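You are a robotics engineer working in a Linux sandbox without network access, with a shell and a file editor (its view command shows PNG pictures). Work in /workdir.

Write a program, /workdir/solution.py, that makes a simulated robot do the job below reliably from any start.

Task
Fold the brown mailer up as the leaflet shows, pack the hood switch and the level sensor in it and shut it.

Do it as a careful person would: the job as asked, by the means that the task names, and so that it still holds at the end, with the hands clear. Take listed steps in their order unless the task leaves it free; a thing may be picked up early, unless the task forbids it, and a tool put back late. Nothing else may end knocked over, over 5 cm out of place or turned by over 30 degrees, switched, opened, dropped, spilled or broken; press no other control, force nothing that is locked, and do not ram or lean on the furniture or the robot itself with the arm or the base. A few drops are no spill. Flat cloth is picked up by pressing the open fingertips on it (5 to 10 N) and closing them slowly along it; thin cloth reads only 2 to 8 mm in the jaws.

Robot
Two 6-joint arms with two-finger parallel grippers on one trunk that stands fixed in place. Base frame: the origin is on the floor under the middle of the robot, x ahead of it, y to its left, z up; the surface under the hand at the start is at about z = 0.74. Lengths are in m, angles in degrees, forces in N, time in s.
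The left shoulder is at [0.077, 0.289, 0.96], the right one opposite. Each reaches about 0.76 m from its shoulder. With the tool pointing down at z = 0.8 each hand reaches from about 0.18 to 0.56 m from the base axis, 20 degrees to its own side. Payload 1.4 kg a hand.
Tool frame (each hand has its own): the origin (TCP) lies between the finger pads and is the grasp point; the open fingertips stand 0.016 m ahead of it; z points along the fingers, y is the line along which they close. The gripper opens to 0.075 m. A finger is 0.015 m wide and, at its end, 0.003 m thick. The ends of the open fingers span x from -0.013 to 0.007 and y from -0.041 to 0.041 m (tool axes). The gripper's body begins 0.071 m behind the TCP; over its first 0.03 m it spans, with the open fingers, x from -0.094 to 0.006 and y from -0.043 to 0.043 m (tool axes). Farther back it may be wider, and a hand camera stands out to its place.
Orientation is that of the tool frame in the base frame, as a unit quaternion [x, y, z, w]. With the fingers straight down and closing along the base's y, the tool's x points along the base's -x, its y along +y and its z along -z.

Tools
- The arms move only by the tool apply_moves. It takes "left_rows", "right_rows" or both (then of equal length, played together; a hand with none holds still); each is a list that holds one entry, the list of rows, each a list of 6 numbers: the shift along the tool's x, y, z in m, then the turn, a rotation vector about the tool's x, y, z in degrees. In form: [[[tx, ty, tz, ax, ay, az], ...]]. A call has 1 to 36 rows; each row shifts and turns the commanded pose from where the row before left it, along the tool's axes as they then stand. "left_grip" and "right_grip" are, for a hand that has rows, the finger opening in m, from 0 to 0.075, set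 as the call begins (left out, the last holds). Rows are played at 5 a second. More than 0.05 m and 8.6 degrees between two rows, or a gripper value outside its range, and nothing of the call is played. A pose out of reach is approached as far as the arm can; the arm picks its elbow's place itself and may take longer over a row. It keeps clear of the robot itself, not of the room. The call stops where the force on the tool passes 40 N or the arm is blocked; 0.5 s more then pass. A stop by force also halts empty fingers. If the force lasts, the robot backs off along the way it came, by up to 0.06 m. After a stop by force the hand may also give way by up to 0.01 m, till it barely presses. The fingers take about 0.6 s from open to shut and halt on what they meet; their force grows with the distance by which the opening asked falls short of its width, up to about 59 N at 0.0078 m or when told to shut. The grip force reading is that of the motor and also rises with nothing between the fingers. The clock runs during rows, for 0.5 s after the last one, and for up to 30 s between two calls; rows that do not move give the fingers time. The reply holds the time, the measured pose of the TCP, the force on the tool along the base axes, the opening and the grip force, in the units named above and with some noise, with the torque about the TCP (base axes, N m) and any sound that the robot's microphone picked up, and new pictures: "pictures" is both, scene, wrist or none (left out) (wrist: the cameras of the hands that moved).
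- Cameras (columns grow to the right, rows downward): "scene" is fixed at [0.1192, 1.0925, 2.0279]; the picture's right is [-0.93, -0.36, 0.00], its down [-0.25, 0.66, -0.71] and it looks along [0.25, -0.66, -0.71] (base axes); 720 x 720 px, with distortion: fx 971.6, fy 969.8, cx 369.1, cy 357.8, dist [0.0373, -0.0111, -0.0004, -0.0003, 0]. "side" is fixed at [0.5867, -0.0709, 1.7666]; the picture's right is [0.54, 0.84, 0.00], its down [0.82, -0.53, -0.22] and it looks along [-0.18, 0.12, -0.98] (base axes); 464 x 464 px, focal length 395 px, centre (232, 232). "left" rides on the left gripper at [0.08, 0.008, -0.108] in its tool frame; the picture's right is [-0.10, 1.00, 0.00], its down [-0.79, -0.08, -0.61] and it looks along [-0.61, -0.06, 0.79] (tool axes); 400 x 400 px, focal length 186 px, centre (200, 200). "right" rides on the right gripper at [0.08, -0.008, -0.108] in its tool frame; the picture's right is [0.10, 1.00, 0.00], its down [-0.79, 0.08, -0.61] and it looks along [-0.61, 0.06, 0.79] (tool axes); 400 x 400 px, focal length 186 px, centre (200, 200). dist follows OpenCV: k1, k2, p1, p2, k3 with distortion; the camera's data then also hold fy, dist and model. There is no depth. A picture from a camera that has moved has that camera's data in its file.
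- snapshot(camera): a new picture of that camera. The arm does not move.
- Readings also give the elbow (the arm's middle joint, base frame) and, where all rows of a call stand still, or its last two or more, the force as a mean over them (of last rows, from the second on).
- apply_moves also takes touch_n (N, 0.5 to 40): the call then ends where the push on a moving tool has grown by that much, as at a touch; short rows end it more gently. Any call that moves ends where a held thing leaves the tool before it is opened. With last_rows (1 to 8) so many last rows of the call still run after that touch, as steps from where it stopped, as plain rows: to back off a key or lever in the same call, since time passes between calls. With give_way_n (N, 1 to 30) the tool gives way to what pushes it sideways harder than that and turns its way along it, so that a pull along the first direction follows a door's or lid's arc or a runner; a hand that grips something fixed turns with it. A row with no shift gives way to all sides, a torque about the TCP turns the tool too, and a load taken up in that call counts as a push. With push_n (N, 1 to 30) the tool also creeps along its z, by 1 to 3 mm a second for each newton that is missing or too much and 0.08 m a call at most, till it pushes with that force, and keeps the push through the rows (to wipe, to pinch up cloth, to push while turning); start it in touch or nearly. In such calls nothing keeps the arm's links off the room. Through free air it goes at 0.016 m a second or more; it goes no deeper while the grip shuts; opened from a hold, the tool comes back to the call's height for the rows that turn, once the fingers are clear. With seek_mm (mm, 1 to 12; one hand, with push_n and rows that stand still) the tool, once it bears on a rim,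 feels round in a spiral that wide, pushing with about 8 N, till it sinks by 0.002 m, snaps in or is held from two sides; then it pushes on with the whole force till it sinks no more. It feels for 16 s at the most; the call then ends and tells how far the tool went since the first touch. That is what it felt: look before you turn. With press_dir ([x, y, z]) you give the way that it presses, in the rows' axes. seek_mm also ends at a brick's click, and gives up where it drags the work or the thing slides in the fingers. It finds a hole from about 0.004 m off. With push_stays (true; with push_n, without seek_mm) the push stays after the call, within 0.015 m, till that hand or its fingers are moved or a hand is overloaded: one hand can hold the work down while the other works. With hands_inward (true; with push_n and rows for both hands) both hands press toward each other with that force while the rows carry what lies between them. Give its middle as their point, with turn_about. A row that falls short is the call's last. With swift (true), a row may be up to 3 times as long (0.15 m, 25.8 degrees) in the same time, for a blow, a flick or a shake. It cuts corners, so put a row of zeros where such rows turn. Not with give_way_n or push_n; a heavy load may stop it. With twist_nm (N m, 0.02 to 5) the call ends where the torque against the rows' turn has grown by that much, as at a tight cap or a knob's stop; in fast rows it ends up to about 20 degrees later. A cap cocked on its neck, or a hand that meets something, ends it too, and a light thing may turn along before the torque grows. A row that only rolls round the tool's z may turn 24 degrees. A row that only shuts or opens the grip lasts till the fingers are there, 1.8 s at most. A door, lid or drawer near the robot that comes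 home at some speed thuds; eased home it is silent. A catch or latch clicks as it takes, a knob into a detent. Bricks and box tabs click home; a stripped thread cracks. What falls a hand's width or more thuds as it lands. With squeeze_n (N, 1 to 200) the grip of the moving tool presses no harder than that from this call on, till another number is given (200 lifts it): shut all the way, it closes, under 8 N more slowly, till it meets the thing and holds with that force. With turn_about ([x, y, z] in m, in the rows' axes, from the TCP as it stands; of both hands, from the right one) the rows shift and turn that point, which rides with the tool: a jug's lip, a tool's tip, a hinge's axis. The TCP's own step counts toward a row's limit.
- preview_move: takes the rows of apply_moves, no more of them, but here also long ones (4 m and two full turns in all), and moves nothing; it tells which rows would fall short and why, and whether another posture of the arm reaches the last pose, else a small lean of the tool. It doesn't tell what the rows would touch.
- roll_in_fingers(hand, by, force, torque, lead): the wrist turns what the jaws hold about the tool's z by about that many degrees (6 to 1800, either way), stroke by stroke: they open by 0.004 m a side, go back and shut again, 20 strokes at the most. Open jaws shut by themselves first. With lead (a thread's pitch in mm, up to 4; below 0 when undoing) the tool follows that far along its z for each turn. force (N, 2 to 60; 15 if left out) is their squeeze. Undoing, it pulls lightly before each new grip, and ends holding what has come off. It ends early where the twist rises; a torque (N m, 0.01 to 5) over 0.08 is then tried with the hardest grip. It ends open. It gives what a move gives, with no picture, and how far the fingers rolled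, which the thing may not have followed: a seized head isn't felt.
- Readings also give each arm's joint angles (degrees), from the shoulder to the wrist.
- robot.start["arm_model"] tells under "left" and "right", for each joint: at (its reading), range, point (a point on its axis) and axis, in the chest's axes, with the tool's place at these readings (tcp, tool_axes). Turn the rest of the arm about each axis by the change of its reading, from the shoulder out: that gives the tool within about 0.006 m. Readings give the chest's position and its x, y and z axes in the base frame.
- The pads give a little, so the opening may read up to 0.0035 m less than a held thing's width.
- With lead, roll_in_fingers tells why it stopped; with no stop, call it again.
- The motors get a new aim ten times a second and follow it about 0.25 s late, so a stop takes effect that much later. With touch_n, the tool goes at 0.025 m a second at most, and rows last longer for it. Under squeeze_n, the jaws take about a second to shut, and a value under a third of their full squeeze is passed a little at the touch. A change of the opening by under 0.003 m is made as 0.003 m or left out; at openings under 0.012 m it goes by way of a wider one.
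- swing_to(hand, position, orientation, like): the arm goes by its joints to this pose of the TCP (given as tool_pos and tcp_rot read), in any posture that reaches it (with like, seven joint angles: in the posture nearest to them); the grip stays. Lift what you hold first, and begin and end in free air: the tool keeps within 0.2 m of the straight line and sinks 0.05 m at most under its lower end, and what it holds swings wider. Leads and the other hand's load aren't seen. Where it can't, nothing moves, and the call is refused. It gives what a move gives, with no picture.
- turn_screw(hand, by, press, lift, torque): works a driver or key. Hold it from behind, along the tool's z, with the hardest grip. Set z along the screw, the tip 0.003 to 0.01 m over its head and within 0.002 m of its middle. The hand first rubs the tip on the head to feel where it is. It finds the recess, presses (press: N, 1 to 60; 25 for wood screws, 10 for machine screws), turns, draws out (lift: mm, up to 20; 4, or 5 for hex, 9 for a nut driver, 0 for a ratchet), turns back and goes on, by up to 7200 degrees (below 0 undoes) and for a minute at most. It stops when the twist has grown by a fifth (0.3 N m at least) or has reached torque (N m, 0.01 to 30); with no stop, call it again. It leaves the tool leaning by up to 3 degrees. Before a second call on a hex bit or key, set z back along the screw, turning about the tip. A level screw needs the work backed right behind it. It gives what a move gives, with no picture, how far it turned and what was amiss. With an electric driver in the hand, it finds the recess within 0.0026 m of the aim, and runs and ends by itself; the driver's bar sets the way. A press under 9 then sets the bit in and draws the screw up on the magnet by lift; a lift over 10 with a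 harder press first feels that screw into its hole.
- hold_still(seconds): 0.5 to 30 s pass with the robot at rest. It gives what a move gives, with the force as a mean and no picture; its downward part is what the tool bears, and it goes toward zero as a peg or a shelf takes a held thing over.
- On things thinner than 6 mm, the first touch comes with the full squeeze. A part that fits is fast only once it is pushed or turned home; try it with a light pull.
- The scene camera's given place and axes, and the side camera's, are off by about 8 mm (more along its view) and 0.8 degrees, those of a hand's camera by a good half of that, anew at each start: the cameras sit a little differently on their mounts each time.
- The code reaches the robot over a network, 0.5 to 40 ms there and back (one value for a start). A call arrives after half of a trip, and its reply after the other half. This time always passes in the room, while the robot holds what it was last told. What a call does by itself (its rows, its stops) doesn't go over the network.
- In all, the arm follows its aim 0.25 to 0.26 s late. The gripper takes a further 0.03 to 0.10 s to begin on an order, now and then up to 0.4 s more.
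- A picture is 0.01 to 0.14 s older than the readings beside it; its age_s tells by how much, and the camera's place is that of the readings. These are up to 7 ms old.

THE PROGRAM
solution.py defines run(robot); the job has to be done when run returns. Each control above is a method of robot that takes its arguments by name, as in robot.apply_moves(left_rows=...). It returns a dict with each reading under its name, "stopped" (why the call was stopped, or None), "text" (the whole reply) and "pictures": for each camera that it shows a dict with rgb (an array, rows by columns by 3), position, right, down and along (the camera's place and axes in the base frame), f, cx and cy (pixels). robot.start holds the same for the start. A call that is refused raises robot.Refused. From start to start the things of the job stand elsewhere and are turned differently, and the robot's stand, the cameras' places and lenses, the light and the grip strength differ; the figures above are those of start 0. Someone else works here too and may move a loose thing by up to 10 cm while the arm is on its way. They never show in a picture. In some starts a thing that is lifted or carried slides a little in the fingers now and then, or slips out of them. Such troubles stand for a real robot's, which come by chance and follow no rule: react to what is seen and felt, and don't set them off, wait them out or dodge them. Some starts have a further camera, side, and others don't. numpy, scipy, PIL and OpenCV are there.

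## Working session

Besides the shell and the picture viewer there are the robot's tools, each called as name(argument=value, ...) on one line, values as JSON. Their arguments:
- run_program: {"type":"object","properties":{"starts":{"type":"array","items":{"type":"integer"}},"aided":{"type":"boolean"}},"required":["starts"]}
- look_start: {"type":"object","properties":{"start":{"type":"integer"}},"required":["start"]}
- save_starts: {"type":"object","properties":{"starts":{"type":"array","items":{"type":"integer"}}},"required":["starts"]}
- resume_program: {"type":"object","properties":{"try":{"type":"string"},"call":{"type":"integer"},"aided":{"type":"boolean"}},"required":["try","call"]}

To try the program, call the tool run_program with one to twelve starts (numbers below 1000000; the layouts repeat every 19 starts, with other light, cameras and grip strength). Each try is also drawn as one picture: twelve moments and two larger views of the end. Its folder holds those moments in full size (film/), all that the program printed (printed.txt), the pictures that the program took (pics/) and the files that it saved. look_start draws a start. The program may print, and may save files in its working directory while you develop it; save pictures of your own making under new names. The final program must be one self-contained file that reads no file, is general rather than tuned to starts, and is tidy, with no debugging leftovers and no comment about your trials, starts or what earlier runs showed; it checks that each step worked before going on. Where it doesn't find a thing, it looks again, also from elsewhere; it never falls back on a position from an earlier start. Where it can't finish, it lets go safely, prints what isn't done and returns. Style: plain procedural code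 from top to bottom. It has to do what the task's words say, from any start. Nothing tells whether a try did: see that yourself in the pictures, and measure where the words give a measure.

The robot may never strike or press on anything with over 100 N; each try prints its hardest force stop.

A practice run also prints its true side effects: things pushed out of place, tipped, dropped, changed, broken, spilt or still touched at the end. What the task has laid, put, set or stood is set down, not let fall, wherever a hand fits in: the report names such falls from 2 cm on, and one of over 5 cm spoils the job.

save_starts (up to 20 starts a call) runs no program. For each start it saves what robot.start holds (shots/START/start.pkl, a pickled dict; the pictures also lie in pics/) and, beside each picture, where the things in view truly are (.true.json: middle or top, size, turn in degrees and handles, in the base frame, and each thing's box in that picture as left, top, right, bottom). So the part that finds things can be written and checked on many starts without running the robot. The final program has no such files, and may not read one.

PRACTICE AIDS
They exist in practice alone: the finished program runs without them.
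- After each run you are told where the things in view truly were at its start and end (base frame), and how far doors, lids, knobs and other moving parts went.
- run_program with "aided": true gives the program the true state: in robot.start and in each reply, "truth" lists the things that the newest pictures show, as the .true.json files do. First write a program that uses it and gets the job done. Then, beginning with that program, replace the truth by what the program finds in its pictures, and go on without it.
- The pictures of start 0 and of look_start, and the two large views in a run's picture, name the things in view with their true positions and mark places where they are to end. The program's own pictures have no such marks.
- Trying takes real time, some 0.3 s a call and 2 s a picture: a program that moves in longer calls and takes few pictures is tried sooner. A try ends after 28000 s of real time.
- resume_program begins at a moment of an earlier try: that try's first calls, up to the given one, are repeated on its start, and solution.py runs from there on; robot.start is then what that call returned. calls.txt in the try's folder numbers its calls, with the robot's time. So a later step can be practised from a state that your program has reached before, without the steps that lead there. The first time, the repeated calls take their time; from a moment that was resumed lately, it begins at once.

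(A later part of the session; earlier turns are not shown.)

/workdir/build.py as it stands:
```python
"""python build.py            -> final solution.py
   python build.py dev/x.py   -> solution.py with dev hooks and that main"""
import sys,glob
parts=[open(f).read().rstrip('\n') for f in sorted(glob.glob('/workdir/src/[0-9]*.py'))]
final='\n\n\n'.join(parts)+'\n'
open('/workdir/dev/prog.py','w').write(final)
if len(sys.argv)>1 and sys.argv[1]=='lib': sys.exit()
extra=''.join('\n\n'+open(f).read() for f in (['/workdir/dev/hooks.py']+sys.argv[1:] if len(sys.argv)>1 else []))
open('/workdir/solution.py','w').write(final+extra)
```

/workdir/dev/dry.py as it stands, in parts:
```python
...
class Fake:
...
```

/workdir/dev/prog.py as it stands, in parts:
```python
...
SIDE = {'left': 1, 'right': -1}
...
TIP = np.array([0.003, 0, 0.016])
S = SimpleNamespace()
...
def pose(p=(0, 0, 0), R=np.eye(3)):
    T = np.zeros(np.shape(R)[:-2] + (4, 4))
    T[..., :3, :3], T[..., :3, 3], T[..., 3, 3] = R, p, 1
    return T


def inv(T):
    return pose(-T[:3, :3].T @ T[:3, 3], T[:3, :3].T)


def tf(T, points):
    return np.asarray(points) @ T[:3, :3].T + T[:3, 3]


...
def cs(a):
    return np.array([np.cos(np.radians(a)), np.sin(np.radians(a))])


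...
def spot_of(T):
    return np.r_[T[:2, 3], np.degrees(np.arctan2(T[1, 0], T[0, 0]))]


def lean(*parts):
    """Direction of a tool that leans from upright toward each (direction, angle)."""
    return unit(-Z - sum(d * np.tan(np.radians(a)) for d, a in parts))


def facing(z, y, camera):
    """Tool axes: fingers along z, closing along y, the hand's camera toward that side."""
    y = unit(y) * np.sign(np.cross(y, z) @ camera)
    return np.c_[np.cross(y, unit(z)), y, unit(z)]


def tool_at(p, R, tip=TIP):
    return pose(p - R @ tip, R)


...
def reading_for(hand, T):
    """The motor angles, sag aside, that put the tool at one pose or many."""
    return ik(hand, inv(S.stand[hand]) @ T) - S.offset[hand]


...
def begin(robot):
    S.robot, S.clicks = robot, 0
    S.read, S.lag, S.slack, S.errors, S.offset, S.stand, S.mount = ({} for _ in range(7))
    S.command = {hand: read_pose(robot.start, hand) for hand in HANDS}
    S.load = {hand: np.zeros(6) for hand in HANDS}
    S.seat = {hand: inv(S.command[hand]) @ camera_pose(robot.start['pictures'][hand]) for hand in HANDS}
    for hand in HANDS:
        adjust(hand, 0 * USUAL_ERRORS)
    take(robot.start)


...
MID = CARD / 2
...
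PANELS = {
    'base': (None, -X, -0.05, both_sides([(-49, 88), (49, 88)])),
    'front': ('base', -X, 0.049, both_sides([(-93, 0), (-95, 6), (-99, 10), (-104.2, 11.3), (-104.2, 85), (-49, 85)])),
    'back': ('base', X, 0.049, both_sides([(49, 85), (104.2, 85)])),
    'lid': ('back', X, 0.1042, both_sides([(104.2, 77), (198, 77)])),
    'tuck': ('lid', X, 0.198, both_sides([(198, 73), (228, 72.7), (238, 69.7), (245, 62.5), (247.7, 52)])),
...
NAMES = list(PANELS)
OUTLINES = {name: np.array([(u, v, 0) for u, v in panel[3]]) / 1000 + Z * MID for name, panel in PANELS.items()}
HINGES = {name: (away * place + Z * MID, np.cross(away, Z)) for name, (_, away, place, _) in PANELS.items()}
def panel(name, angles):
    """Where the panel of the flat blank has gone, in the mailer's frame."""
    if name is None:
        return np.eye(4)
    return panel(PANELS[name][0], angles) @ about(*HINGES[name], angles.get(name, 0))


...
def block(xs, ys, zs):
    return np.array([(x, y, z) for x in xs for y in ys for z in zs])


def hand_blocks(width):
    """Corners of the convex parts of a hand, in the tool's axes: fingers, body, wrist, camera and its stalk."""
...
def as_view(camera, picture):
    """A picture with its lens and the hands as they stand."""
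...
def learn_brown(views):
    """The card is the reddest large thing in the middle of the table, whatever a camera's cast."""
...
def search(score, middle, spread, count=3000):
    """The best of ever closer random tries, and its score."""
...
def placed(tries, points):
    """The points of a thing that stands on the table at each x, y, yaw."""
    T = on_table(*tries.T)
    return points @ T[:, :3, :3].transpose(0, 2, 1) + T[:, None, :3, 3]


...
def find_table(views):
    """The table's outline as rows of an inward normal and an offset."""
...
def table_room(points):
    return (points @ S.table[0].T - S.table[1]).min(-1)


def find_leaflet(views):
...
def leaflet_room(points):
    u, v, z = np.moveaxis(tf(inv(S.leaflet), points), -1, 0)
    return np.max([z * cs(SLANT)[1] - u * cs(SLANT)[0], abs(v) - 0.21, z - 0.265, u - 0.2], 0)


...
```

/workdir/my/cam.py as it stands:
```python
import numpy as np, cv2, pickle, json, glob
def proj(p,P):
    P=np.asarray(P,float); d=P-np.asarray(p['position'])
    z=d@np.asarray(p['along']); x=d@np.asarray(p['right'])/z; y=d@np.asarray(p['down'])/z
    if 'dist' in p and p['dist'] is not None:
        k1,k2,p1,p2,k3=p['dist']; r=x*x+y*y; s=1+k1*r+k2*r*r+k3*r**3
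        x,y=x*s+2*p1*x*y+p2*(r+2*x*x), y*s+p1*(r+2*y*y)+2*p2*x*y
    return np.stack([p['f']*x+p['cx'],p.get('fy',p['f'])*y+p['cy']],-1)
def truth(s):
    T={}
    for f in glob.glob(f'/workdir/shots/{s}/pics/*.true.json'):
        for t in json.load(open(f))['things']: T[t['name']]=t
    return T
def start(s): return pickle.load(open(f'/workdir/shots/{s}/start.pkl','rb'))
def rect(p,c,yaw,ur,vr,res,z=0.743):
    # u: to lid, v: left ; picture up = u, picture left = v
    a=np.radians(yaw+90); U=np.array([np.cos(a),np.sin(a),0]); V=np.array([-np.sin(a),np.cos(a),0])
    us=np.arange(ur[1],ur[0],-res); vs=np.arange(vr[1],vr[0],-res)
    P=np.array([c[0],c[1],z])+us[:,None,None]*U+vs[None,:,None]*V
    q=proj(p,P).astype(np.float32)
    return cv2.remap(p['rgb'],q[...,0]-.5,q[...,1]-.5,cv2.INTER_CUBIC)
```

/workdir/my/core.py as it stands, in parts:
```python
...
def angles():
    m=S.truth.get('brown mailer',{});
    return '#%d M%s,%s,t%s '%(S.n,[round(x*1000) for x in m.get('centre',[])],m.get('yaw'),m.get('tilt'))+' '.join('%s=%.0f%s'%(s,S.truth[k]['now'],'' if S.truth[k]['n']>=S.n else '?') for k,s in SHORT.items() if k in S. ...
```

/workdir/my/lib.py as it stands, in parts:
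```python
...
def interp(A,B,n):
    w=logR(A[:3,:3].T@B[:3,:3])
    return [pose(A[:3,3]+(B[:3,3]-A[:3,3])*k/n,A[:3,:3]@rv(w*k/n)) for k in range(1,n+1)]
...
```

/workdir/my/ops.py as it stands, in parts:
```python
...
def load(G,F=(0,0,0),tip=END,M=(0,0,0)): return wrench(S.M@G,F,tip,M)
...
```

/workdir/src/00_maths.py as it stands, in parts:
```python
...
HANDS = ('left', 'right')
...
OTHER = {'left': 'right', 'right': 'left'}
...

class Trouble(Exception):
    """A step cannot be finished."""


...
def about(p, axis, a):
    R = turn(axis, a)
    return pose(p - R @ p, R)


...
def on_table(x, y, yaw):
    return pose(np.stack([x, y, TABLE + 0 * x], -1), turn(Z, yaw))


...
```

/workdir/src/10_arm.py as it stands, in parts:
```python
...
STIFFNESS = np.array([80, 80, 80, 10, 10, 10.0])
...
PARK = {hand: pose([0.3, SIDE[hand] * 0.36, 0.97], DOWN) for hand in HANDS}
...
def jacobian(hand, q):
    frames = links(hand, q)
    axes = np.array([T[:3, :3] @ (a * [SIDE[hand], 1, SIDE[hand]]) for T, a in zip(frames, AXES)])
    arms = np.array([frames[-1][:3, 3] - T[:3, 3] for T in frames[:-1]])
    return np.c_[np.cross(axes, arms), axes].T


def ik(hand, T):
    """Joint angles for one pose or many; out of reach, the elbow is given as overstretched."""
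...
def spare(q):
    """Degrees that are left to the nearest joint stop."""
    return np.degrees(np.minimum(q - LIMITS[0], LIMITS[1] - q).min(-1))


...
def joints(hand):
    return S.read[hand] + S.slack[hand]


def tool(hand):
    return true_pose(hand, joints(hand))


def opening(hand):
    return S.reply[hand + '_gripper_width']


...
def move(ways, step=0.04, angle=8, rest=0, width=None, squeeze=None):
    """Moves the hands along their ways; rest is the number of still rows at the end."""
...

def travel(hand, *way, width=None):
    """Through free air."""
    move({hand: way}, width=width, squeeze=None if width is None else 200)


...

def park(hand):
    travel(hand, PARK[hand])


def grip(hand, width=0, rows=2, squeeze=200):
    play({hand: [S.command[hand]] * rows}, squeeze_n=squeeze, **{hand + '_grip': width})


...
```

```bash
cd /workdir && for r in 046 047 048 049 050 051 052 053 054 055 056 057 058 059 060 061 062 063 064 065 066 067 068 069 070 071 072 073 074 075; do d=runs/${r}_start13; echo "== $r: $(awk '/^def run/{p=1;next} p' $d/solution.py | grep -v __main__ | tr '\n' '|' | sed 's/  */ /g' | cut -c1-620)"; done
```

```text
== 046:  resume(robot,'041_start13/st/68.pkl');h='left'| pinch_ear(h,'back',42);G=bend(h,'back',151,42)| carry(h,G,pose([.395,-.06,S.M[2,3]],rz(6)));note('carried')| leave(h);look(h)| T=tip_back('right',23)| pinch_ear(h,'front',55,23,.05)| go(right=[S.M@T(-5),PARK['right']],step=.04,turn=8,rest=0)| G=bend(h,'front',151,55,23)| carry(h,G,pose([.37,0,S.M[2,3]],rz(0)));note('carried')| leave(h);look(h);park(h);look()|
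== 047:  resume(robot,'046_start13/st/105.pkl')| G=pose([.33,.10,.93],rz(-30)@ry(-20)@DOWN);go(left=G,step=.04,turn=8)| for t in(1,5,10,20,30): wait(t);snap('left');print(t,{k:v['now'] for k,v in S.truth.items() if k in('front wall','back wall','left lid wing','left front ear') and v['n']==S.n})|
== 048:  resume(robot,'046_start13/st/105.pkl');h='left';wall='back'| S.A['back']=69| pinch_ear(h,wall,69);T=lambda a: ear_grasp(h,wall,a,0);hinge=X*.049+Y*.085| for top,hold_ in((88,.5),(100,.5),(115,.5),(115,6),(55,.5),(100,.5)):| m=(top-72)*.007;go(**{h:[load(T(a),-Z*4*f,tf(inv(T(a)),hinge),-Y*m*f) for a,f in zip(np.linspace(72,top,5),np.linspace(0,1,5))]});wait(hold_);snap(h);note('top',top,felt(h))| go(**{h:load(T((top+80)/2))},rest=0);let_go(h,.05,2);go(**{h:S.M@T(76)});wait(.5);snap(h);note('rest');sync() if not S.dry else 0| go(**{h:S.M@T(S.A['back'])});grip(h,0,2)| let_go(h,.04)|
== 049:  resume(robot,'048_start13/st/107.pkl')| for h,o in(('left','right'),('right','left')):| hold(o,0);carry(o,S.held,pose([.38,0,S.M[2,3]],rz(YAW*SIDE[h])));bear(o,14);look(o)| for wall in('back','front'): fold_ear(h,wall);look(h)| park(h);bear(o,0);leave(o);look(o);park(o)| look()|YAW=-3| for YAW in(-8,0,8): S.cmds=[];dry(run)|
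== 050:  resume(robot,'049_start13/st/180.pkl',178);h='left';wall='back'| pinch_ear(h,wall,80,w=.045);T=lambda a: ear_grasp(h,wall,a,ear_angle(a)-5);hinge=X*.049+Y*.085| for top,hold_ in((90,.5),(90,8),(110,.5),(140,4)):| m=(top-65)*.005;go(**{h:[load(T(a),-Z*7*f,tf(inv(T(a)),hinge),-Y*m*f) for a,f in zip(np.linspace(80,top,7),np.linspace(0,1,7))]});wait(hold_);snap(h);note('top',top,felt(h))| go(**{h:load(T(88))},rest=0);let_go(h,.05,2);go(**{h:S.M@sh(X*.004)@T(80)});wait(.5);look(h)| if top<140: go(**{h:S.M@T(80)});grip(h,0,2)| leave(h);expect('back',80)| for h,o in(('left','right'),('right','left')):| hold(o,0);carry(
== 051:  resume(robot,'050_start13/st/211.pkl');h='left';wall='back'| B=local(h);go(left=[S.M@sh(Y*.03+Z*.02)@B]);park(h)| for h,o in(('left','right'),('right','left')):| hold(o,0);carry(o,S.held,pose([.38,0,S.M[2,3]],rz(-3*SIDE[h])));bear(o,14);look(o)| fold_ear(h,'back');look(h)| park(h);bear(o,0);leave(o);look(o);park(o)| look()| dry(run)|
== 052:  resume(robot,'051_start13/st/258.pkl');h='left';o='right'| hold_lid(o);G=lid_grasp(o,S.A['back']-4)| go(**{o:S.M@sh(Z*.025)@G},step=.01);snap(o);note('lifted')| under_side(h);snap(h);note('under',tips(h))| go(**{o:[S.M@G,lid_borne(o,3),lid_borne(o,18)]},step=.01);look(o)| roll_side(h);snap('scene')| let_go(h,.04);look(h)| go(**{h:S.M@sh(Z*.07)@local(h)});look(h)| dry(run)| A=dict(S.A,back=90)| report('hold',[(sh(-Y*o+Z*z)@lid_grasp('right',73),.06,S.A,()) for o,z in((.09,.03),(.06,.01),(.03,.005),(0,0))])| report('roll',[(side_pose('left',*p,o,b,w)[0],w,A,('left outer','left top','left inner')) for p,o,b,w in(((
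== 053:  resume(robot,'052_start13/st/270.pkl');h='left';o='right'| roll_side(h);print(S.r['text'][-300:] if not S.dry else '')| let_go(h,.04);look(h)| go(**{h:S.M@sh(Z*.07)@local(h)});look(h)| dry(run)|
== 054:  resume(robot,'053_start13/st/288.pkl');h='left';o='right'| G=local(h)| def rep(t): snap(h);note(t,tips(h),state(h),felt(h),[l for l in S.r['text'].split('\n') if 'sound' in l or 'click' in l or 'hear' in l])| snap(o)| for sq,f in((12,8),(12,16),(12,22),(24,30)):| go(left=load(G,-Z*f),left_grip=0,squeeze_n=sq,rest=3);rep(f)| snap(o)| let_go(h,.03);look(h)| go(**{h:S.M@sh(Z*.07)@local(h)});look(h)| dry(run)|
== 055:  resume(robot,'053_start13/st/288.pkl');h='left';o='right'| G=local(h)| def rep(t): snap(h);note(t,tips(h),state(h),[l for l in S.r['text'].split('\n') if 'sound' in l or 'click' in l or 'hear' in l])| go(left=load(G),left_grip=.012,squeeze_n=200,rest=2);rep('open')| go(right=lid_borne(o,18,97),rest=2);rep('back')| go(left=load(G),left_grip=.0075,rest=3);rep('loose')| go(left=load(G,-Z*14),rest=3);rep('down')| go(right=lid_borne(o,0,90));let_go(o,.05);go(right=S.M@sh(-Y*.1+Z*.03)@local(o));rep('lid free')| T=lambda u: held([u,-.0,.04],150,20,-45)| go(right=[S.M@sh(Z*.06-Y*.06)@T(-.08),S.M@T(-.075)],right_grip=0)|
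== 056:  resume(robot,'055_start13/st/308.pkl');o='left';h='right'| go(right=S.M@sh(-X*.015)@local(h));go(right=S.M@sh(Z*.06-Y*.06)@local(h));park(h);look(o);note(diff(local(o),side_grasp(o)))| carry(o,side_grasp(o),pose([.41,0,S.M[2,3]],rz(0)));go(left=side_borne(o,14));look(o)| fold_ear(h,'back');look(h)| go(left=[S.M@side_grasp(o),S.M@sh(Z*.025)@side_grasp(o)],step=.01);snap(o);note('lifted')| under_side(h);snap(h);note('under',tips(h))| go(left=[S.M@side_grasp(o),side_borne(o,16)],step=.01);look(o)| roll_side(h)| go(right=load(local(h),-Z*14),right_grip=0,squeeze_n=200,rest=3);snap(h);note('hard',state(h),*sounds())|
== 057:  resume(robot,'056_start13/st/342.pkl');o='left';h='right';s=-1;S.hide='lfe lbe lo lt li lid lw rw'.split()| def F(v,z,w,f): G,tip=side_pose(h,v,z,0,38,w);return load(G,-Z*f,tip)| def rep(t): snap(h);note(t,tips(h),state(h),*sounds())| for w,z in((.024,.012),(.020,.008),(.0165,.005),(.013,.004)):| go(right=F(.0895-w,z,w,6),right_grip=w,rest=2,squeeze_n=200);rep(w)| go(right=F(.0895-.010,.004,.01,6),right_grip=.0095,rest=4);rep(9.5)| let_go(h,.02);rep('open20')| go(right=F(.055,.008,.04,0),right_grip=.04,rest=2);rep('open40')| dry(run)|
== 058:  resume(robot,'057_start13/st/358.pkl');S.hide='rfe rbe lfe lbe ro ri'.split()| go(right=S.M@sh(Z*.08)@local('right'));park('right')| go(left=S.M@side_grasp('left'));seat('left')| let_go('left',.04);go(left=S.M@sh(Z*.08)@local('left'));look('left');park('left')| S.hide='rfe rbe lfe lbe ro ri rt lo li'.split()| hold_lid('right');go(right=lid_borne('right',14,87));look('right')| fold_flap('left','tuck',3.5,170,5);look('left')| fold_flap('left','left wing',2.5);look('left');park('left')| go(right=lid_borne('right',0,87));let_go('right',.05);go(right=S.M@sh(-Y*.1+Z*.03)@local('right'));look('right');park('right')|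 lo
== 059:  resume(robot,'057_start13/st/358.pkl');S.hide='rfe rbe lfe lbe ro ri'.split()| leave_side('right');park('right')| go(left=S.M@side_grasp('left'));seat('left')| let_go('left',.04);leave_side('left');look('left');park('left')| S.hide='rfe rbe lfe lbe ro ri rt lo li'.split()| hold_lid('right');go(right=lid_borne('right',14,87));look('right')| fold_flap('left','tuck',3.5,170,5);look('left')| fold_flap('left','left wing',2.5);look('left');park('left')| go(right=lid_borne('right',0,87));let_go('right',.05);go(right=S.M@sh(-Y*.1+Z*.03)@local('right'));look('right');park('right')| look()| dry(run)| A=dict(S.A,tuck=0,**{
== 060:  resume(robot,'057_start13/st/358.pkl');S.hide='rfe rbe lfe lbe ro ri'.split()| S.cmd['left']=read_pose(pickle.load(open('/workdir/runs/057_start13/st/349.pkl','rb'))['r'],'left');S.goal.pop('left')| leave_side('right');park('right')| go(left=S.M@side_grasp('left'));seat('left')| let_go('left',.04);leave_side('left');look('left');park('left')| S.hide='rfe rbe lfe lbe ro ri rt lo li'.split()| hold_lid('right');go(right=lid_borne('right',14,87));look('right')| fold_flap('left','tuck',3.5,170,5);look('left')| fold_flap('left','left wing',2.5);look('left');park('left')| go(right=lid_borne('right',0,87));let_go('right
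== 061:  resume(robot,'060_start13/st/370.pkl');S.hide='rfe rbe lfe lbe ro ri rt lw rw'.split();S.clicks=0| hold_lid('right');go(right=lid_borne('right',14,88));look('right')| flatten_top('left')| if not S.clicks and not S.dry: return| let_go('left',.04);leave_side('left');look('left')| S.hide='rfe rbe lfe lbe ro ri rt lo li'.split()| fold_flap('left','tuck',3.5,170,5);look('left')| fold_flap('left','left wing',2.5);look('left');park('left')| leave_lid('right');look('right');park('right')| look()| dry(run)|
== 062:  resume(robot,'046_start13/st/86.pkl');h='left';o='right';S.hide='lt li rt ri rw'.split()| hold_lid(o);B=S.A['back']| carry(o,lid_grasp(o,B),pose([.385,-.06,S.M[2,3]],rz(-7)));go(right=lid_borne(o,8,B+2));look(o)| go(right=[lid_tipped(o,b) for b in(0,10,20,30)],turn=5);M=S.M;look(h);print(diff(S.M,M));S.M=M| pinch_ear(h,'front',48,30,.05)| go(right=[lid_tipped(o,b) for b in(20,10)]+[lid_borne(o,14,B+2)],turn=6);note('down')| S.A['front']=0| G=bend(h,'front',148,48,30,hold=3)| leave(h);look(h)| press_front(h);look(h)| dry(run)|
== 063:  resume(robot,'062_start13/st/122.pkl');h='left';o='right';S.hide='rt ri rw lw'.split()| carry(o,lid_grasp(o,91),pose([.40,-.01,S.M[2,3]],rz(-2)));go(right=lid_borne(o,12,89));look(h)| nip_ear(h);look(h)| fold_ear(h,'back');look(h)| dry(run)|
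== 064:  resume(robot,'063_start13/st/146.pkl');h='left';o='right';S.hide='rt ri rw lw rfe rbe ro'.split();S.clicks=0| fold_ear(h,'front');look(h)| if S.A['left front ear']<80: return| wrap_side(h)| if S.clicks or S.dry: let_go(h,.04);leave_side(h);look(h)| dry(run)|
== 065:  resume(robot,'064_start13/st/181.pkl');h='left';o='right';S.hide='rt ri rw lw rfe rbe ro lfe lbe lid'.split();S.clicks=0| def F(z,f=0,v=.0847): G,tip=side_pose(h,v,z,0,38,0);return load(G,-Z*f,tip)| def rep(t): snap(h);note(t,tips(h),state(h),felt(h))| for sq in(8,14):| go(left=F(.008),left_grip=.016,squeeze_n=200);rep('open')| go(left=F(.026),step=.008);rep('up')| grip(h,0,4,squeeze_n=sq);rep('shut')| for z,f in((.022,6),(.018,12),(.012,16)):| go(left=F(z,f),step=.004);rep(f)| if S.clicks: return| let_go(h,.016)| dry(run)|
== 066:  resume(robot,'065_start13/st/193.pkl');h='left';o='right';S.hide='lt li rw lw lfe lbe lo'.split();S.clicks=0| let_go(h,.03);leave_side(h);leave_lid(o);look(h)| h,o=o,h| hold_lid(o);carry(o,lid_grasp(o,88),pose([.40,.01,S.M[2,3]],rz(2)));go(left=lid_borne(o,12,89));look(h)| fold_ear(h,'front');look(h)| if S.A['right front ear']<80: return| fold_ear(h,'back');look(h)| wrap_side(h)| if S.clicks or S.dry: let_go(h,.03);leave_side(h);leave_lid(o);look(h)| dry(run)|
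== 067:  resume(robot,'066_start13/st/253.pkl');h='left';o='right';S.hide='lt li lfe lbe lo rfe rbe ro rt ri'.split();S.clicks=0| park('left')| pack('right','level sensor',-.028,.048);look('right');park('right')| pack('left','hood switch',.030,.036);look('left');park('left')| hold_lid(o);go(right=lid_borne(o,14,90));look(o)| fold_flap(h,'tuck',5,172,5);look(h)| fold_flap(h,'left wing',3);look(h);park(h)| leave_lid(o);look(o)| hold_front(h);look(o)| fold_flap(o,'right wing',3);look(o)| leave_front(h);look(h)| dry(run)|
== 068:  resume(robot,'067_start13/st/277.pkl');h='left';o='right';S.hide='F B lt li lfe lbe lo rfe rbe ro rt ri'.split();S.clicks=0| hold_lid(o);go(right=lid_borne(o,12,91));look(o)| wrap_flap(h,'tuck',8,2);look(h)| wrap_flap(h,'left wing',5);look(h);park(h)| leave_lid(o,90);look(o)| hold_front(h);look(o)| wrap_flap(o,'right wing',5);look(o)| leave_front(h);look(h)| dry(run)|
== 069:  resume(robot,'068_start13/st/352.pkl');h='left';o='right';S.hide='B lt li lfe lbe lo rfe rbe ro rt ri'.split();S.clicks=0| park(h);hold_front(o);look(h)| wrap_flap(h,'left wing',2.2);look(h);park(h)| leave_front(o);look(o);park(o)| shut_lid(h);look(h);wait(5);look()| dry(run)|
== 070:  resume(robot,'069_start13/st/382.pkl');h='left';o='right';S.hide='B lt li lfe lbe lo rfe rbe ro rt ri'.split();S.clicks=0| park(o)| shut_lid(h);look(h);wait(5);look()| dry(run)|
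== 071:  resume(robot,'069_start13/st/382.pkl');h='left';o='right';S.hide='B lt li lfe lbe lo rfe rbe ro rt ri'.split();S.clicks=0| park(o)| shut_lid(h);look(h);wait(5);look()| dry(run)|
== 072:  resume(robot,'067_start13/st/277.pkl');h='left';o='right';S.hide='B lt li lfe lbe lo rfe rbe ro rt ri'.split();S.clicks=0| hold_lid(o);go(right=lid_borne(o,12,91));snap(o);sync()| wrap_flap(h,'tuck',4.5,.5);snap(h);sync()| wrap_flap(h,'left wing',2.2,.5,.011);snap(h);sync();park(h)| leave_lid(o,90);snap(o);sync()| hold_front(h);snap(o);sync()| wrap_flap(o,'right wing',2.2,.5,.011);snap(o);sync();park(o)| leave_front(h);look(h)| shut_lid(h);look(h);wait(5);look()| dry(run)|
== 073:  resume(robot,'067_start13/st/277.pkl');h='left';o='right';S.hide='F B lt li lfe lbe lo rfe rbe ro rt ri'.split();S.clicks=0| hold_lid(o);go(right=lid_borne(o,12,91));see(o)| crack(h,'tuck');see(h);wrap_flap(h,'tuck',4);see(h)| crack(h,'left wing');see(h);wrap_flap(h,'left wing',2.2,.5,.011);see(h);park(h)| leave_lid(o,90);see(o)| hold_front(h);see(o)| crack(o,'right wing');see(o);wrap_flap(o,'right wing',2.2,.5,.011);see(o);park(o)| leave_front(h);look(h)| if min(S.A['left wing'],S.A['right wing'])>80: shut_lid(h);look(h);wait(5);look()| dry(run)|
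== 074:  resume(robot,'073_start13/st/362.pkl');h='left';o='right';S.hide='B lt li lfe lbe lo rfe rbe ro rt ri'.split();S.clicks=0| park(h);hold_front(o);see(h)| wrap_flap(h,'left wing',2.2,.5,.011);see(h);park(h)| leave_front(o);look(o);park(o)| if min(S.A['left wing'],S.A['right wing'])>80: shut_lid(h);look(h);wait(5);look()| dry(run)|
== 075:  resume(robot,'074_start13/st/390.pkl');h='left';o='right';S.hide='B lt li lfe lbe lo rfe rbe ro rt ri'.split();S.clicks=0| hold_front(o);carry(o,front_grasp(o),pose([.415,0,.74],rz(0)));leave_front(o);see(o)| hold_side(o);see(o)| shut_lid(h);look(h);wait(5);look()| dry(run)|
```

```bash
cd /workdir && for r in 040 041 ; do d=runs/${r}_start13; echo "== $r: $(awk '/^def run/{p=1;next} p' $d/solution.py | grep -v __main__ | tr '\n' '|' | sed 's/  */ /g' | cut -c1-820)"; done; sed -n 257,261p my/steps.py | cut -c1-200; cut -c1-170 runs/041_start13/printed.txt | head -40; cat /tmp/t.py; cat /tmp/t5.py
```

```text
== 040:  restore(robot,'033_start13/st/31.pkl');sync();h='left'| park('left')| lift_ear('right','left');look('right');park('right')| if S.A['left back ear']<8: return| raise_back(h);look(h);look()|
== 041:  restore(robot,'040_start13/st/60.pkl');sync();h='left'| shift_item('right','level sensor',[.36,-.45]);park('right')| bend(h,'back',146,42)| carry(h,pose([.395,-.06,S.M[2,3]],rz(8)));note('carried')| leave(h);look(h);look()|
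        go(**{h:F(a,w,f),h+'_grip':w},step=.02);note(a,tips(h),state(h))
    wait(hold);snap(h);note('held')
    go(**{h:S.M@T(135,.03)[0],h+'_grip':.03},step=.02,rest=0)
    go(**{h:[S.M@T(a,.042)[0] for a in(105,75)]+[S.M@sh(Z*.05+Y*s*.01)@T(75,.042)[0]],h+'_grip':.042},step=.02,rest=0);expect(ear,92)
_ear_path=ear_path
w46.4 f15.9 0 B=22 lbe=19
w46.4 f16.4 0 B=21 lbe=19 lo=1
at [-2.  -0.3 -2.1  0.   0.5 -0.2] 0 B=21 lbe=19 lo=1
w2.2 f53.9 44.3 0 B=41 lfe=1 lbe=25 lo=1 lid=1
72 72.3 w2.2 f53.3 [ 5.  6. -9.  2. -0.  2.] 0 B=70 lfe=1 lbe=27 lid=1
96 93.8 w2.2 f54.2 [-5.  7. -7.  1.  3.  1.] 2 B=93 lfe=1 lbe=16 lo=-2 lw=-3
121 116.0 w2.2 f53.9 [-28.   2. -13.   1.   6.  -5.] 0 B=116 lfe=1 lbe=-16 lid=2 lw=-32
146 142.2 w2.2 f53.7 [-19.  -3. -10.  -0.   5.  -3.] 0 B=141 lfe=1 lbe=-20 lid=3 lw=-36
err 3.0 0 B=141 lfe=1 lbe=-20 lid=3 lw=-36
err 0.7 0 B=143 lfe=1 lbe=-19 lid=4 lw=-35
held 146.0 F[-0.7  1.2 12.8] M[-0.56  1.1  -0.21] 0 B=144 lfe=1 lbe=-20 lid=4 lw=-36
back 85.3 3 B=82 lfe=1 rfe=1 lbe=-7 lid=3 lw=-27
carried 5 B=82 lfe=1 rfe=1? lbe=-7 rbe=-8 lid=3 lw=-27
#84 M[413, -69, 741],-71.0,t0 B=80 lfe=1 rfe=1 lbe=-3 rbe=-8? lo=1 lid=1 lw=-18
#85 M[413, -69, 741],-71.0,t0 B=80 lfe=1 rfe=1 lbe=-3 rbe=-8? lo=1 lid=1 lw=-18
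exec(open('/workdir/dev/off.py').read())
R=[]
for s in range(19,29):
    V=views(f'076_start{s}');t0=time.time();Mt=truth_state({k:dict(t,n=0) for k,t in V[-1].truth.items()})[0]
    S.brown={};S.angles=dict.fromkeys(NAMES,0.);S.M=on_table(.36,0.,0);S.seat=dict(S.mount);S.errors={};S.stand={}
    for h in HANDS: adjust(h,np.zeros(18))
    learn_brown(V[:6])
    for h in HANDS: seat_camera(h,[v for v in V[:6] if v.camera==h])
    S.M,c=find_mailer([develop(v) for v in V[:4]],(.2,.3,70))
    err=lambda:(gap(S.M,Mt)[[0,1,5]]*[1000,1000,57.3]).round(1);e0=err()
    q1=calibrate(V[:6],(45,35,25,18,12,8,5,3));e1=err();r=[]
    for v in V[6:]: P=true_eye(v,S.M,S.angles)[0];r.append(gap(P@inv(S.mount[v.camera]),hand_in(v,v.camera)))
    q=calibrate(V,(8,5,3,3));e=err();t1=time.time();r2=[]
    for v in V[6:]: P=true_eye(v,S.M,S.angles)[0];r2.append(gap(P@inv(S.mount[v.camera]),hand_in(v,v.camera)))
    print(s,e1,e,'%.2f %.2f'%(q1,q),*[(np.sqrt(np.mean(np.square(x),0))*np.r_[[1000]*3,[57.3]*3]).round(1) for x in(r,r2)],'%.1f'%np.std(list(S.errors.values())),'%.1fs'%(t1-t0))
    pickle.dump(vars(S),open(f'/tmp/S{s}.pkl','wb'))
exec(open('/workdir/dev/off.py').read())
for s in range(19,29):
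    V=views(f'076_start{s}');vars(S).update(pickle.load(open(f'/tmp/S{s}.pkl','rb')));V=[develop(v) for v in V];t0=time.time()
    S.table=find_table(V[:6]);S.leaflet,sc=find_leaflet(V[:6]);t1=time.time()
    blank=tf(S.M,np.vstack(list(OUTLINES.values())))
    print(s,'leaflet',spot_of(S.leaflet),'%.2f'%sc,'gap %.0f edge %.0f'%(leaflet_room(blank).min()*1000,table_room(blank).min()*1000),len(S.table[0]),'%.1fs'%(t1-t0))
    for name in PARTS:
        t=V[-1].truth[name];T=on_table(*t['centre'][:2],t['yaw']);out=[]
        for i,v in enumerate(V):
            r=spot_part(name,v)
            if r: e=spot_of(inv(T)@r[1]);out.append('%d:%.2f(%.0f %.0f %.0f)'%(i,r[0],e[0]*1000,e[1]*1000,(e[2]+90)%180-90))
        print('   ',name[0],*out)
    pickle.dump(vars(S),open(f'/tmp/S{s}.pkl','wb'))
print((time.time()-t1)/len(V)/2)
```

View /workdir/start0/pics/000_scene.png

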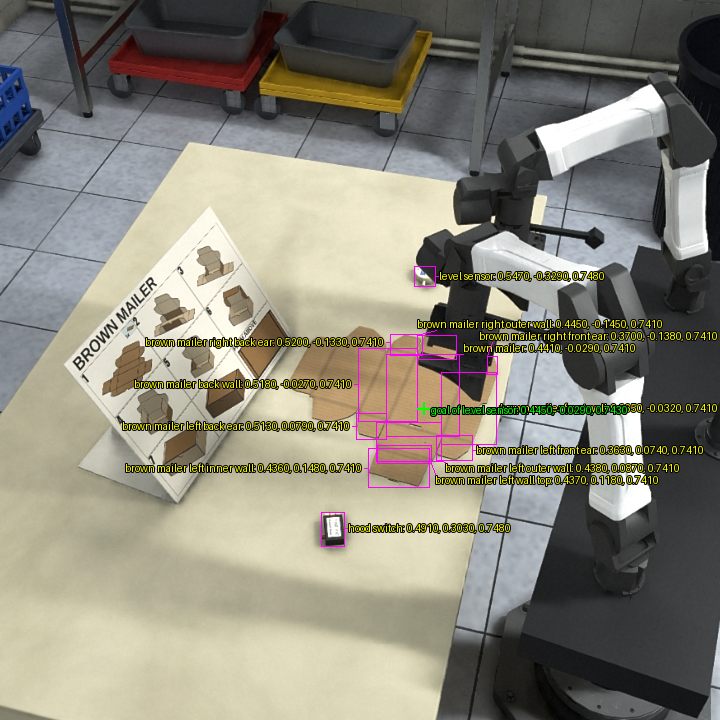

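```bash
cd /workdir && python - <<'EOF'
import re
s=open('src/10_arm.py').read()
a=s.index('def travel(hand');b=s.index('def park(hand)')
s=s[:a]+s[b:]
s=s.replace("    travel(hand, PARK[hand])","    move({hand: [PARK[hand]]})")
open('src/10_arm.py','w').write(s)
EOF
cat > src/50_work.py <<'EOF'
# ---------------------------------------------------------------- moves in the mailer's frame

def grasp(p, z, y, camera, x=0.0):
    return tool_at(np.array(p), facing(z, y, camera), np.array([x, 0, TIP[2]]))


def poke(hand, p, bearing, forward, outward):
    """Shut fingers at p that lean toward the front wall and the hand's own side, the camera on that bearing."""
    z, camera = lean((-X, forward), (Y * SIDE[hand], outward)), np.r_[cs(bearing * SIDE[hand]), 0]
    return grasp(p, z, np.cross(z, camera), camera, TIP[0])


def push(G, force, point=None, torque=0):
    """The pose with a torque and a force that acts at that point, or else at the fingertips."""
    lever = (tf(G, TIP) if point is None else point) - G[:3, 3]
    return G, np.r_[force, np.cross(lever, force) + torque]


def in_room(place):
    G, wrench = place if isinstance(place, tuple) else (place, np.zeros(6))
    return S.M @ G, (wrench.reshape(2, 3) @ S.M[:3, :3].T).ravel()


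def travel(hand, *way, width=None):
    """Through free air."""
    move({hand: map(in_room, way)}, width=width, squeeze=None if width is None else 200)


def go(hand, *way, step=0.012, angle=6, rest=1, width=None, squeeze=None):
    """At the work."""
    move({hand: map(in_room, way)}, step, angle, rest, width, squeeze)


def local(hand):
    return inv(S.M) @ tool(hand)


def drawn_back(G, distance):
    return G @ pose(-Z * distance)


def stiffness(hand, tip):
    """The force for each m that this point of the tool is pushed aside."""
    J = jacobian(hand, joints(hand))
    J = S.M[:3, :3].T @ (J[:3] + np.cross(J[3:].T, tool(hand)[:3, :3] @ tip).T)
    return np.linalg.inv(J / STIFFNESS @ J.T)


def press(hand, G, width, force, point, high):
    travel(hand, pose(Z * (high + 0.04)) @ G, pose(Z * high) @ G, width=width)
    go(hand, pose(Z * 0.003) @ G)
    go(hand, *[push(pose(-Z * 0.001) @ G, -f * Z, point) for f in (2, force)], step=0.002)


def pinch(hand, what, rows=2):
    grip(hand, 0, rows)
    if opening(hand) > 0.005:
        grip(hand)
    if not 0.0012 < opening(hand) < 0.007:
        raise Miss('the %s hand did not get hold of the %s' % (hand, what))
EOF
cat > /tmp/items.py <<'EOF'
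exec(open('/workdir/dev/off.py').read())
import cam
for n in range(19):
    t=cam.truth(n);o=[]
    for name,h in(('hood switch','left'),('level sensor','right')):
        k=[v for kk,v in t.items() if name in kk]
        if not k: o.append('-');continue
        k=k[0];p=np.r_[k['centre'][:2],.745];al=np.r_[cs(k['yaw']),0]
        m=[[spare(ik(h,grasp(p,lean((d,a)),np.cross(Z,d),d))) for a in(-30,0,38)] for d in(al,-al)]
        r=p[:2]-[.06,.3*SIDE[h]]
        o.append('%s r%.2f rel%4.0f %s'%(p[:2].round(2),np.linalg.norm(r),(k['yaw']-np.degrees(np.arctan2(r[1],r[0]))+90)%180-90,np.clip(np.round(m),-9,99).astype(int).tolist()))
    m=t['brown mailer'];print(n,np.round(m['centre'][:2],2),round(m['yaw']+90),*o)
for s in range(19,29):
    vars(S).update(pickle.load(open(f'/tmp/S{s}.pkl','rb')));xs=np.arange(0,.6,.005)
    print(s-19,'edge',[float(xs[np.argmax(table_room(np.c_[xs,0*xs+y,0*xs])>0)].round(3)) for y in(-.4,0,.4)],spot_of(S.leaflet))
EOF
python /tmp/items.py
```

```text
0 [ 0.44 -0.03] 2 [0.49 0.3 ] r0.43 rel -63 [[17, 7, -9], [3, 40, 49]] [ 0.55 -0.33] r0.49 rel -80 [[34, 23, 4], [-9, 29, 30]]
1 [ 0.37 -0.1 ] -11 [0.5  0.08] r0.50 rel -90 [[13, 29, 16], [12, 29, 17]] [ 0.37 -0.49] r0.36 rel -64 [[22, 9, -9], [24, 51, 45]]
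2 [ 0.43 -0.06] -44 [0.63 0.28] r0.57 rel  59 [[-9, -9, 21], [7, -9, -9]] [ 0.44 -0.33] r0.39 rel  51 [[8, 47, 51], [4, -6, -9]]
3 [0.43 0.03] -21 [0.49 0.36] r0.44 rel -88 [[36, 32, 13], [32, 35, 17]] [ 0.46 -0.3 ] r0.40 rel -89 [[41, 33, 13], [39, 36, 16]]
4 [ 0.39 -0.05] -17 [0.44 0.31] r0.38 rel -86 [[46, 31, 9], [40, 38, 18]] [ 0.44 -0.32] r0.38 rel -64 [[21, 9, -9], [21, 49, 46]]
5 [0.38 0.07] 4 [0.51 0.28] r0.45 rel  88 [[28, 35, 18], [32, 32, 14]] [ 0.36 -0.32] r0.30 rel  56 [[31, 54, 33], [18, 2, -9]]
6 [0.44 0.05] 38 [0.44 0.41] r0.40 rel  60 [[12, 45, 53], [14, 3, -9]] [ 0.6 -0.2] r0.55 rel -88 [[-9, -9, -9], [-9, -9, -9]]
7 [0.47 0.09] -34 [0.56 0.36] r0.50 rel -76 [[30, 19, -9], [-9, 20, 34]] [ 0.52 -0.23] r0.46 rel  64 [[-9, 32, 49], [16, 7, -9]]
8 [ 0.31 -0.02] -10 [0.29 0.32] r0.23 rel  82 [[49, 34, 15], [38, 30, -4]] [ 0.37 -0.28] r0.31 rel  58 [[30, 57, 37], [20, 4, -9]]
9 [ 0.46 -0.09] -14 [0.57 0.15] r0.53 rel  83 [[-9, -9, 1], [-9, 3, -9]] [ 0.44 -0.5 ] r0.43 rel -50 [[0, -8, -9], [-9, 39, 56]]
10 [ 0.41 -0.1 ] -23 [0.5  0.24] r0.44 rel  82 [[24, 41, 25], [38, 26, 6]] [ 0.46 -0.35] r0.40 rel -81 [[39, 25, 3], [31, 43, 26]]
11 [ 0.43 -0.19] 24 [0.54 0.18] r0.49 rel -73 [[25, 16, -9], [-9, 24, 39]] [ 0.43 -0.43] r0.40 rel  75 [[27, 48, 32], [33, 20, -2]]
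12 [0.28 0.05] 18 [0.34 0.39] r0.30 rel -84 [[49, 31, 3], [49, 42, 17]] [ 0.4  -0.22] r0.35 rel  69 [[31, 54, 38], [29, 14, -9]]
13 [ 0.34 -0.04] -3 [0.4  0.36] r0.34 rel -68 [[28, 13, -9], [31, 55, 39]] [ 0.44 -0.24] r0.39 rel  77 [[30, 47, 30], [35, 22, -1]]
14 [0.4  0.08] -32 [0.5  0.39] r0.45 rel  85 [[25, 38, 21], [36, 29, 10]] [ 0.46 -0.23] r0.40 rel  87 [[37, 37, 18], [43, 31, 11]]
15 [ 0.3  -0.06] -22 [0.44 0.27] r0.38 rel  86 [[40, 38, 18], [46, 31, 9]] [ 0.29 -0.33] r0.23 rel  71 [[47, 35, 27], [30, 20, -9]]
16 [0.26 0.02] -11 [0.4  0.28] r0.34 rel -90 [[48, 35, 12], [48, 35, 12]] [ 0.28 -0.33] r0.22 rel  73 [[50, 31, 23], [29, 22, -9]]
17 [0.25 0.06] 10 [0.27 0.34] r0.21 rel  77 [[46, 29, 18], [31, 25, -9]] [ 0.4  -0.22] r0.34 rel  66 [[29, 54, 42], [25, 11, -9]]
18 [ 0.27 -0.1 ] 41 [0.31 0.27] r0.25 rel -50 [[17, -4, -9], [35, 43, 20]] [ 0.41 -0.36] r0.35 rel -79 [[40, 24, 0], [38, 46, 26]]
0 edge [0.35, 0.3, 0.255] [ 0.736  0.149 -3.107]
1 edge [0.165, 0.24, 0.345] [ 0.642 -0.327  5.247]
2 edge [0.215, 0.305, 0.4] [  0.744  -0.07  -16.511]
3 edge [0.27, 0.27, 0.275] [ 0.723 -0.063  0.283]
4 edge [0.26, 0.225, 0.185] [ 0.678 -0.017 21.752]
5 edge [0.15, 0.18, 0.285] [ 0.613 -0.197 -0.324]
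6 edge [0.395, 0.31, 0.22] [ 0.688  0.231 17.254]
7 edge [0.295, 0.3, 0.31] [ 0.717  0.108 17.038]
8 edge [0.195, 0.16, 0.165] [ 0.577  0.144 -2.29 ]
9 edge [0.23, 0.305, 0.38] [  0.702  -0.201 -14.535]
```

```bash
cd /workdir && python - <<'EOF'
s=open('src/00_maths.py').read()
s=s.replace('''    """A step cannot be finished."""
''','''    """A step has gone wrong."""
''')
open('src/00_maths.py','w').write(s)
s=open('src/50_work.py').read().replace('Miss(','Trouble(')
open('src/50_work.py','w').write(s)
EOF
cat > src/55_plan.py <<'EOF'
# ---------------------------------------------------------------- where the work is done

def shelf_room(points):
    """How far points keep from the shelf on the robot's trunk."""
    return np.maximum(points[..., 0] - 0.165, points[..., 2] - 0.86)


def ease(hand, T):
    """How freely the hand takes each pose, in degrees to the joints' stops and mm to what stands about."""
    corners = np.vstack(hand_blocks(0.03)) @ np.swapaxes(T[..., :3, :3], -1, -2) + T[..., None, :3, 3]
    room = np.minimum(shelf_room(corners) - 0.005, leaflet_room(corners))
    return np.minimum(spare(reading_for(hand, T)), room.min(-1) * 1000)


def corners_of(angles):
    return np.vstack([tf(panel(name, angles), OUTLINES[name]) for name in NAMES])


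def softest(scores):
    return -3 * np.logaddexp.reduce(-np.array(scores) / 3)


def best_place(work, footing):
    """Where the mailer best stands for this (hand, pose) list, how good that is, and how good its present place."""
    corners, here = corners_of(S.angles), spot_of(S.M)

    def score(tries):
        return softest([ease(hand, on_table(*tries.T) @ G) for hand, G in work] + [
            table_room(placed(tries, footing)).min(1) * 1000 + 12,
            leaflet_room(placed(tries, corners)).min(1) * 1000 + 8,
            25 - abs(tries[:, 1]) * 50])

    best, good = search(score, (0.38, 0, 0), (0.14, 0.17, 45), 2000)
    return on_table(*best), good, score(here[None])[0]
EOF
cat > src/60_walls.py <<'EOF'
# ---------------------------------------------------------------- the back and the front wall

KEEP = 0.61
FLOOR = block((-0.049, 0.049), (-0.088, 0.088), (0,))


def tipped(a):
    return about(*HINGES['base'], a)


def ear_lifter(side, a):
    """One fingertip on the back wall and one beyond its ear, turned about the first; and that point."""
    out = Y * SIDE[side]
    p = X * 0.073 + out * 0.078 + Z * 0.002
    return about(p, np.cross(out, Z), a) @ grasp(p + out * 0.0285, lean((-X, 8)), out, -X, 0.004), p


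def wall_lifter(hand, a):
    """One fingertip on the side wall and one behind the raised ear, turned about the back wall's hinge."""
    out = Y * SIDE[hand]
    hinge = HINGES['back'][0] + out * 0.0992
    return about(hinge, -Y, a - 1.5) @ grasp(hinge + [0.0275, 0, 0.0006], lean((out, 8)), X, out, 0.0048), hinge


def ear_grasp(hand, wall, a, ear):
    away, out, name = PANELS[wall][1], Y * SIDE[hand], '%s %s ear' % (hand, wall)
    G = grasp(away * 0.069 + out * 0.117 + Z * MID, -away - 1.11 * out, Z, out)
    return panel(name, {wall: a, name: ear}) @ G


def ear_give(a):
    """The ear is bent outward as its wall goes over, which keeps the hand off the side wall."""
    return np.interp(a, [88, 120, 145, 153], [0, -12, -21, -32])


def lid_grasp(hand, a):
    out = Y * SIDE[hand]
    return panel('back', {'back': a}) @ grasp(X * 0.124 + out * 0.066 + Z * MID, -X - 2.05 * out, Z, out)


def back_work(hand):
    return ([(OTHER[hand], ear_lifter(hand, a)[0]) for a in (0, 36)]
            + [(hand, wall_lifter(hand, a)[0]) for a in (0, 48)]
            + [(hand, ear_grasp(hand, 'back', a, ear)) for a, ear in ((42, 18), (95, 0), (155, -30))])


def front_work(hand):
    return ([(OTHER[hand], tipped(a) @ lid_grasp(OTHER[hand], 85)) for a in (0, 30)]
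            + [(hand, tipped(b) @ ear_grasp(hand, 'front', a - b, ear_give(a))) for a, b in ((48, 30), (70, 0), (155, 0))])
EOF
cat > /tmp/p.py <<'EOF'
exec(open('/workdir/dev/off.py').read())
for s in range(19,29):
    vars(S).update(pickle.load(open(f'/tmp/S{s}.pkl','rb')));t0=time.time();o=[spot_of(S.M).round(2)]
    for h in HANDS:
        S.angles=dict.fromkeys(NAMES,0.)
        M,g,n=best_place(back_work(h),FLOOR+X*.02);o+=['|',spot_of(M).round(2),'%.0f'%g,str([int(ease(k,M@G)) for k,G in back_work(h)]).replace(',','')]
        S.angles['back']=85
        M,g,n=best_place(front_work(h),FLOOR);o+=[spot_of(M).round(2),'%.0f'%g]
    print(s-19,*o)
print(time.time()-t0)
M=on_table(.33,-.1,15);print([int(ease(k,M@G)) for k,G in back_work('left')]);M=on_table(.385,-.06,-7);print([int(ease(k,M@G)) for k,G in front_work('left')])
EOF
python /tmp/p.py | sed 's/  */ /g'
```

```text
0 [ 0.44 -0.03 1.97] | [ 0.38 -0.09 10.97] 20 [28 57 33 53 35 50 25] [ 0.38 -0.06 -5.2 ] 13 | [ 0.35 0.09 -3.37] 20 [28 58 40 54 36 49 26] [ 0.35 0.1 11.36] 14
1 [ 0.37 -0.11 -11.4 ] | [ 0.35 -0.09 4.24] 19 [31 57 37 52 35 49 23] [ 0.34 -0.11 -11.07] 14 | [ 0.36 0.09 -7.31] 20 [27 56 35 55 34 50 25] [0.36 0.09 9.04] 13
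2 [ 0.43 -0.06 -44.08] | [ 0.37 -0.09 7.5 ] 20 [28 58 39 51 37 48 26] [ 0.34 -0.12 -12.13] 15 | [ 0.38 0.09 -10.14] 20 [26 57 36 52 36 49 30] [0.4 0.04 4.92] 12
3 [ 0.43 0.03 -21.21] | [ 0.35 -0.1 4.48] 19 [27 59 37 54 35 50 24] [ 0.35 -0.1 -11.62] 14 | [ 0.37 0.09 -8.81] 20 [27 57 31 53 36 53 24] [0.35 0.09 7.96] 14
4 [ 0.39 -0.05 -16.58] | [ 0.36 -0.08 5.72] 20 [29 61 43 55 35 47 26] [ 0.34 -0.13 -13.04] 16 | [ 0.34 0.08 -0.8 ] 20 [34 61 44 49 38 48 23] [ 0.34 0.14 13.71] 16
5 [0.38 0.07 3.78] | [ 0.34 -0.09 2.15] 19 [47 59 45 44 34 46 22] [ 0.35 -0.13 -11.57] 16 | [0.35 0.1 2.55] 20 [38 60 43 54 35 47 25] [ 0.36 0.13 14.31] 16
6 [ 0.44 0.05 38.19] | [ 0.38 -0.09 10.81] 20 [26 58 33 51 37 51 27] [ 0.39 -0.03 -2.61] 12 | [ 0.36 0.1 -5.74] 20 [26 59 40 52 37 48 27] [ 0.35 0.11 13.1 ] 15
7 [ 0.47 0.09 -34.17] | [ 0.35 -0.09 3.44] 20 [27 58 41 54 37 49 26] [ 0.37 -0.08 -9.93] 13 | [ 0.36 0.08 -6.58] 20 [28 60 36 56 35 50 26] [0.37 0.07 6.41] 13
8 [ 0.31 -0.02 -9.81] | [ 0.31 -0.13 -5.04] 17 [46 58 29 29 31 49 21] [ 0.34 -0.11 -11.4 ] 14 | [0.3 0.12 6.4 ] 17 [45 59 33 29 29 46 19] [ 0.34 0.11 11.25] 14
9 [ 0.46 -0.09 -13.56] | [ 0.36 -0.09 4.62] 20 [27 59 38 55 35 50 27] [ 0.35 -0.11 -10.84] 15 | [ 0.37 0.09 -9.61] 20 [26 56 37 52 35 48 26] [0.39 0.04 5.3 ] 12
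0.4251425266265869
[44, 55, 47, 22, 37, 34, 8]
[24, 19, 15, 29, 14]
```

```bash
cd /workdir && cat > /tmp/q.py <<'EOF'
exec(open('/workdir/dev/off.py').read())
import cam,dry,prog
for n in range(10,19):
    f=dry.Fake(prog,n);begin(f);S.brown={};S.angles=dict.fromkeys(NAMES,0.)
    V=learn_brown([as_view(k,p) for k,p in f.start['pictures'].items()])
    m=cam.truth(n)['brown mailer'];S.M=on_table(*np.array(m['centre'][:2]),m['yaw']+90)
    S.table=find_table(V);S.leaflet,sc=find_leaflet(V);xs=np.arange(0,.6,.005)
    o=[spot_of(S.M).round(2),spot_of(S.leaflet).round(2),'%.1f'%sc,'gap %.0f'%(leaflet_room(tf(S.M,corners_of({}))).min()*1000),[float(xs[np.argmax(table_room(np.c_[xs,0*xs+y,0*xs])>0)].round(3)) for y in(-.4,0,.4)]]
    pickle.dump({k:v for k,v in vars(S).items() if k not in('robot','reply')},open(f'/tmp/S{n+19}.pkl','wb'))
    for h in HANDS:
        M,g,_=best_place(back_work(h),FLOOR+X*.02);o+=['|',spot_of(M).round(2),'%.0f'%g,str([int(ease(k,M@G)) for k,G in back_work(h)]).replace(',','')]
    print(n,*o)
EOF
python /tmp/q.py | sed 's/  */ /g'
```

```text
10 [ 0.41 -0.1 -23. ] [ 0.69 -0.09 9.45] 1.1 gap 32 [0.245, 0.24, 0.235] | [ 0.36 -0.09 5.61] 20 [28 58 39 54 35 49 25] | [ 0.36 0.08 -5.72] 20 [28 59 39 54 35 48 25]
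11 [ 0.43 -0.19 24. ] [ 0.72 -0.14 3.48] 2.3 gap 33 [0.215, 0.28, 0.36] | [ 0.36 -0.08 6. ] 20 [27 58 39 54 35 48 26] | [ 0.36 0.08 -5.96] 20 [27 58 39 54 35 48 25]
12 [ 0.28 0.05 18. ] [0.55 0.2 4.49] 2.3 gap 26 [0.285, 0.17, 0.11] | [ 0.34 -0.11 0.76] 19 [42 60 36 42 35 50 24] | [0.29 0.12 9.93] 16 [49 52 37 23 29 47 19]
13 [ 0.34 -0.04 -3. ] [0.61 0.16 2.34] 2.6 gap 27 [0.255, 0.195, 0.185] | [ 0.35 -0.08 4.28] 20 [28 59 40 53 36 48 24] | [ 0.34 0.07 -2.37] 20 [30 61 41 45 36 48 22]
14 [ 0.4 0.08 -32. ] [ 0.73 -0.02 -7.02] 1.9 gap 78 [0.26, 0.26, 0.255] | [ 0.36 -0.08 6. ] 20 [27 58 39 54 35 48 26] | [ 0.36 0.08 -5.85] 20 [28 58 39 54 35 48 25]
15 [ 0.3 -0.06 -22. ] [ 0.61 -0. -10.79] 2.2 gap 36 [0.14, 0.15, 0.205] | [ 0.31 -0.1 -4.92] 18 [44 62 39 29 33 47 20] | [ 0.34 0.08 -2.13] 20 [33 60 40 45 36 49 23]
16 [ 0.26 0.02 -11. ] [ 0.54 -0.16 -14.47] 1.8 gap 55 [0.16, 0.15, 0.18] | [ 0.27 -0.13 -14.11] 15 [53 44 36 22 25 46 17] | [0.32 0.11 2.56] 18 [43 61 38 29 36 49 22]
17 [ 0.25 0.06 10. ] [ 0.53 0.12 18.78] 2.6 gap 29 [0.265, 0.155, 0.165] | [ 0.32 -0.11 -3.84] 18 [44 62 38 29 35 48 21] | [ 0.25 0.14 18.7 ] 13 [55 37 36 22 21 45 15]
18 [ 0.27 -0.1 41. ] [ 0.55 -0.04 -2.29] 1.9 gap 50 [0.17, 0.17, 0.185] | [ 0.28 -0.14 -12.03] 16 [52 47 34 22 27 47 18] | [0.29 0.13 9.74] 16 [50 51 34 23 29 47 19]
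```

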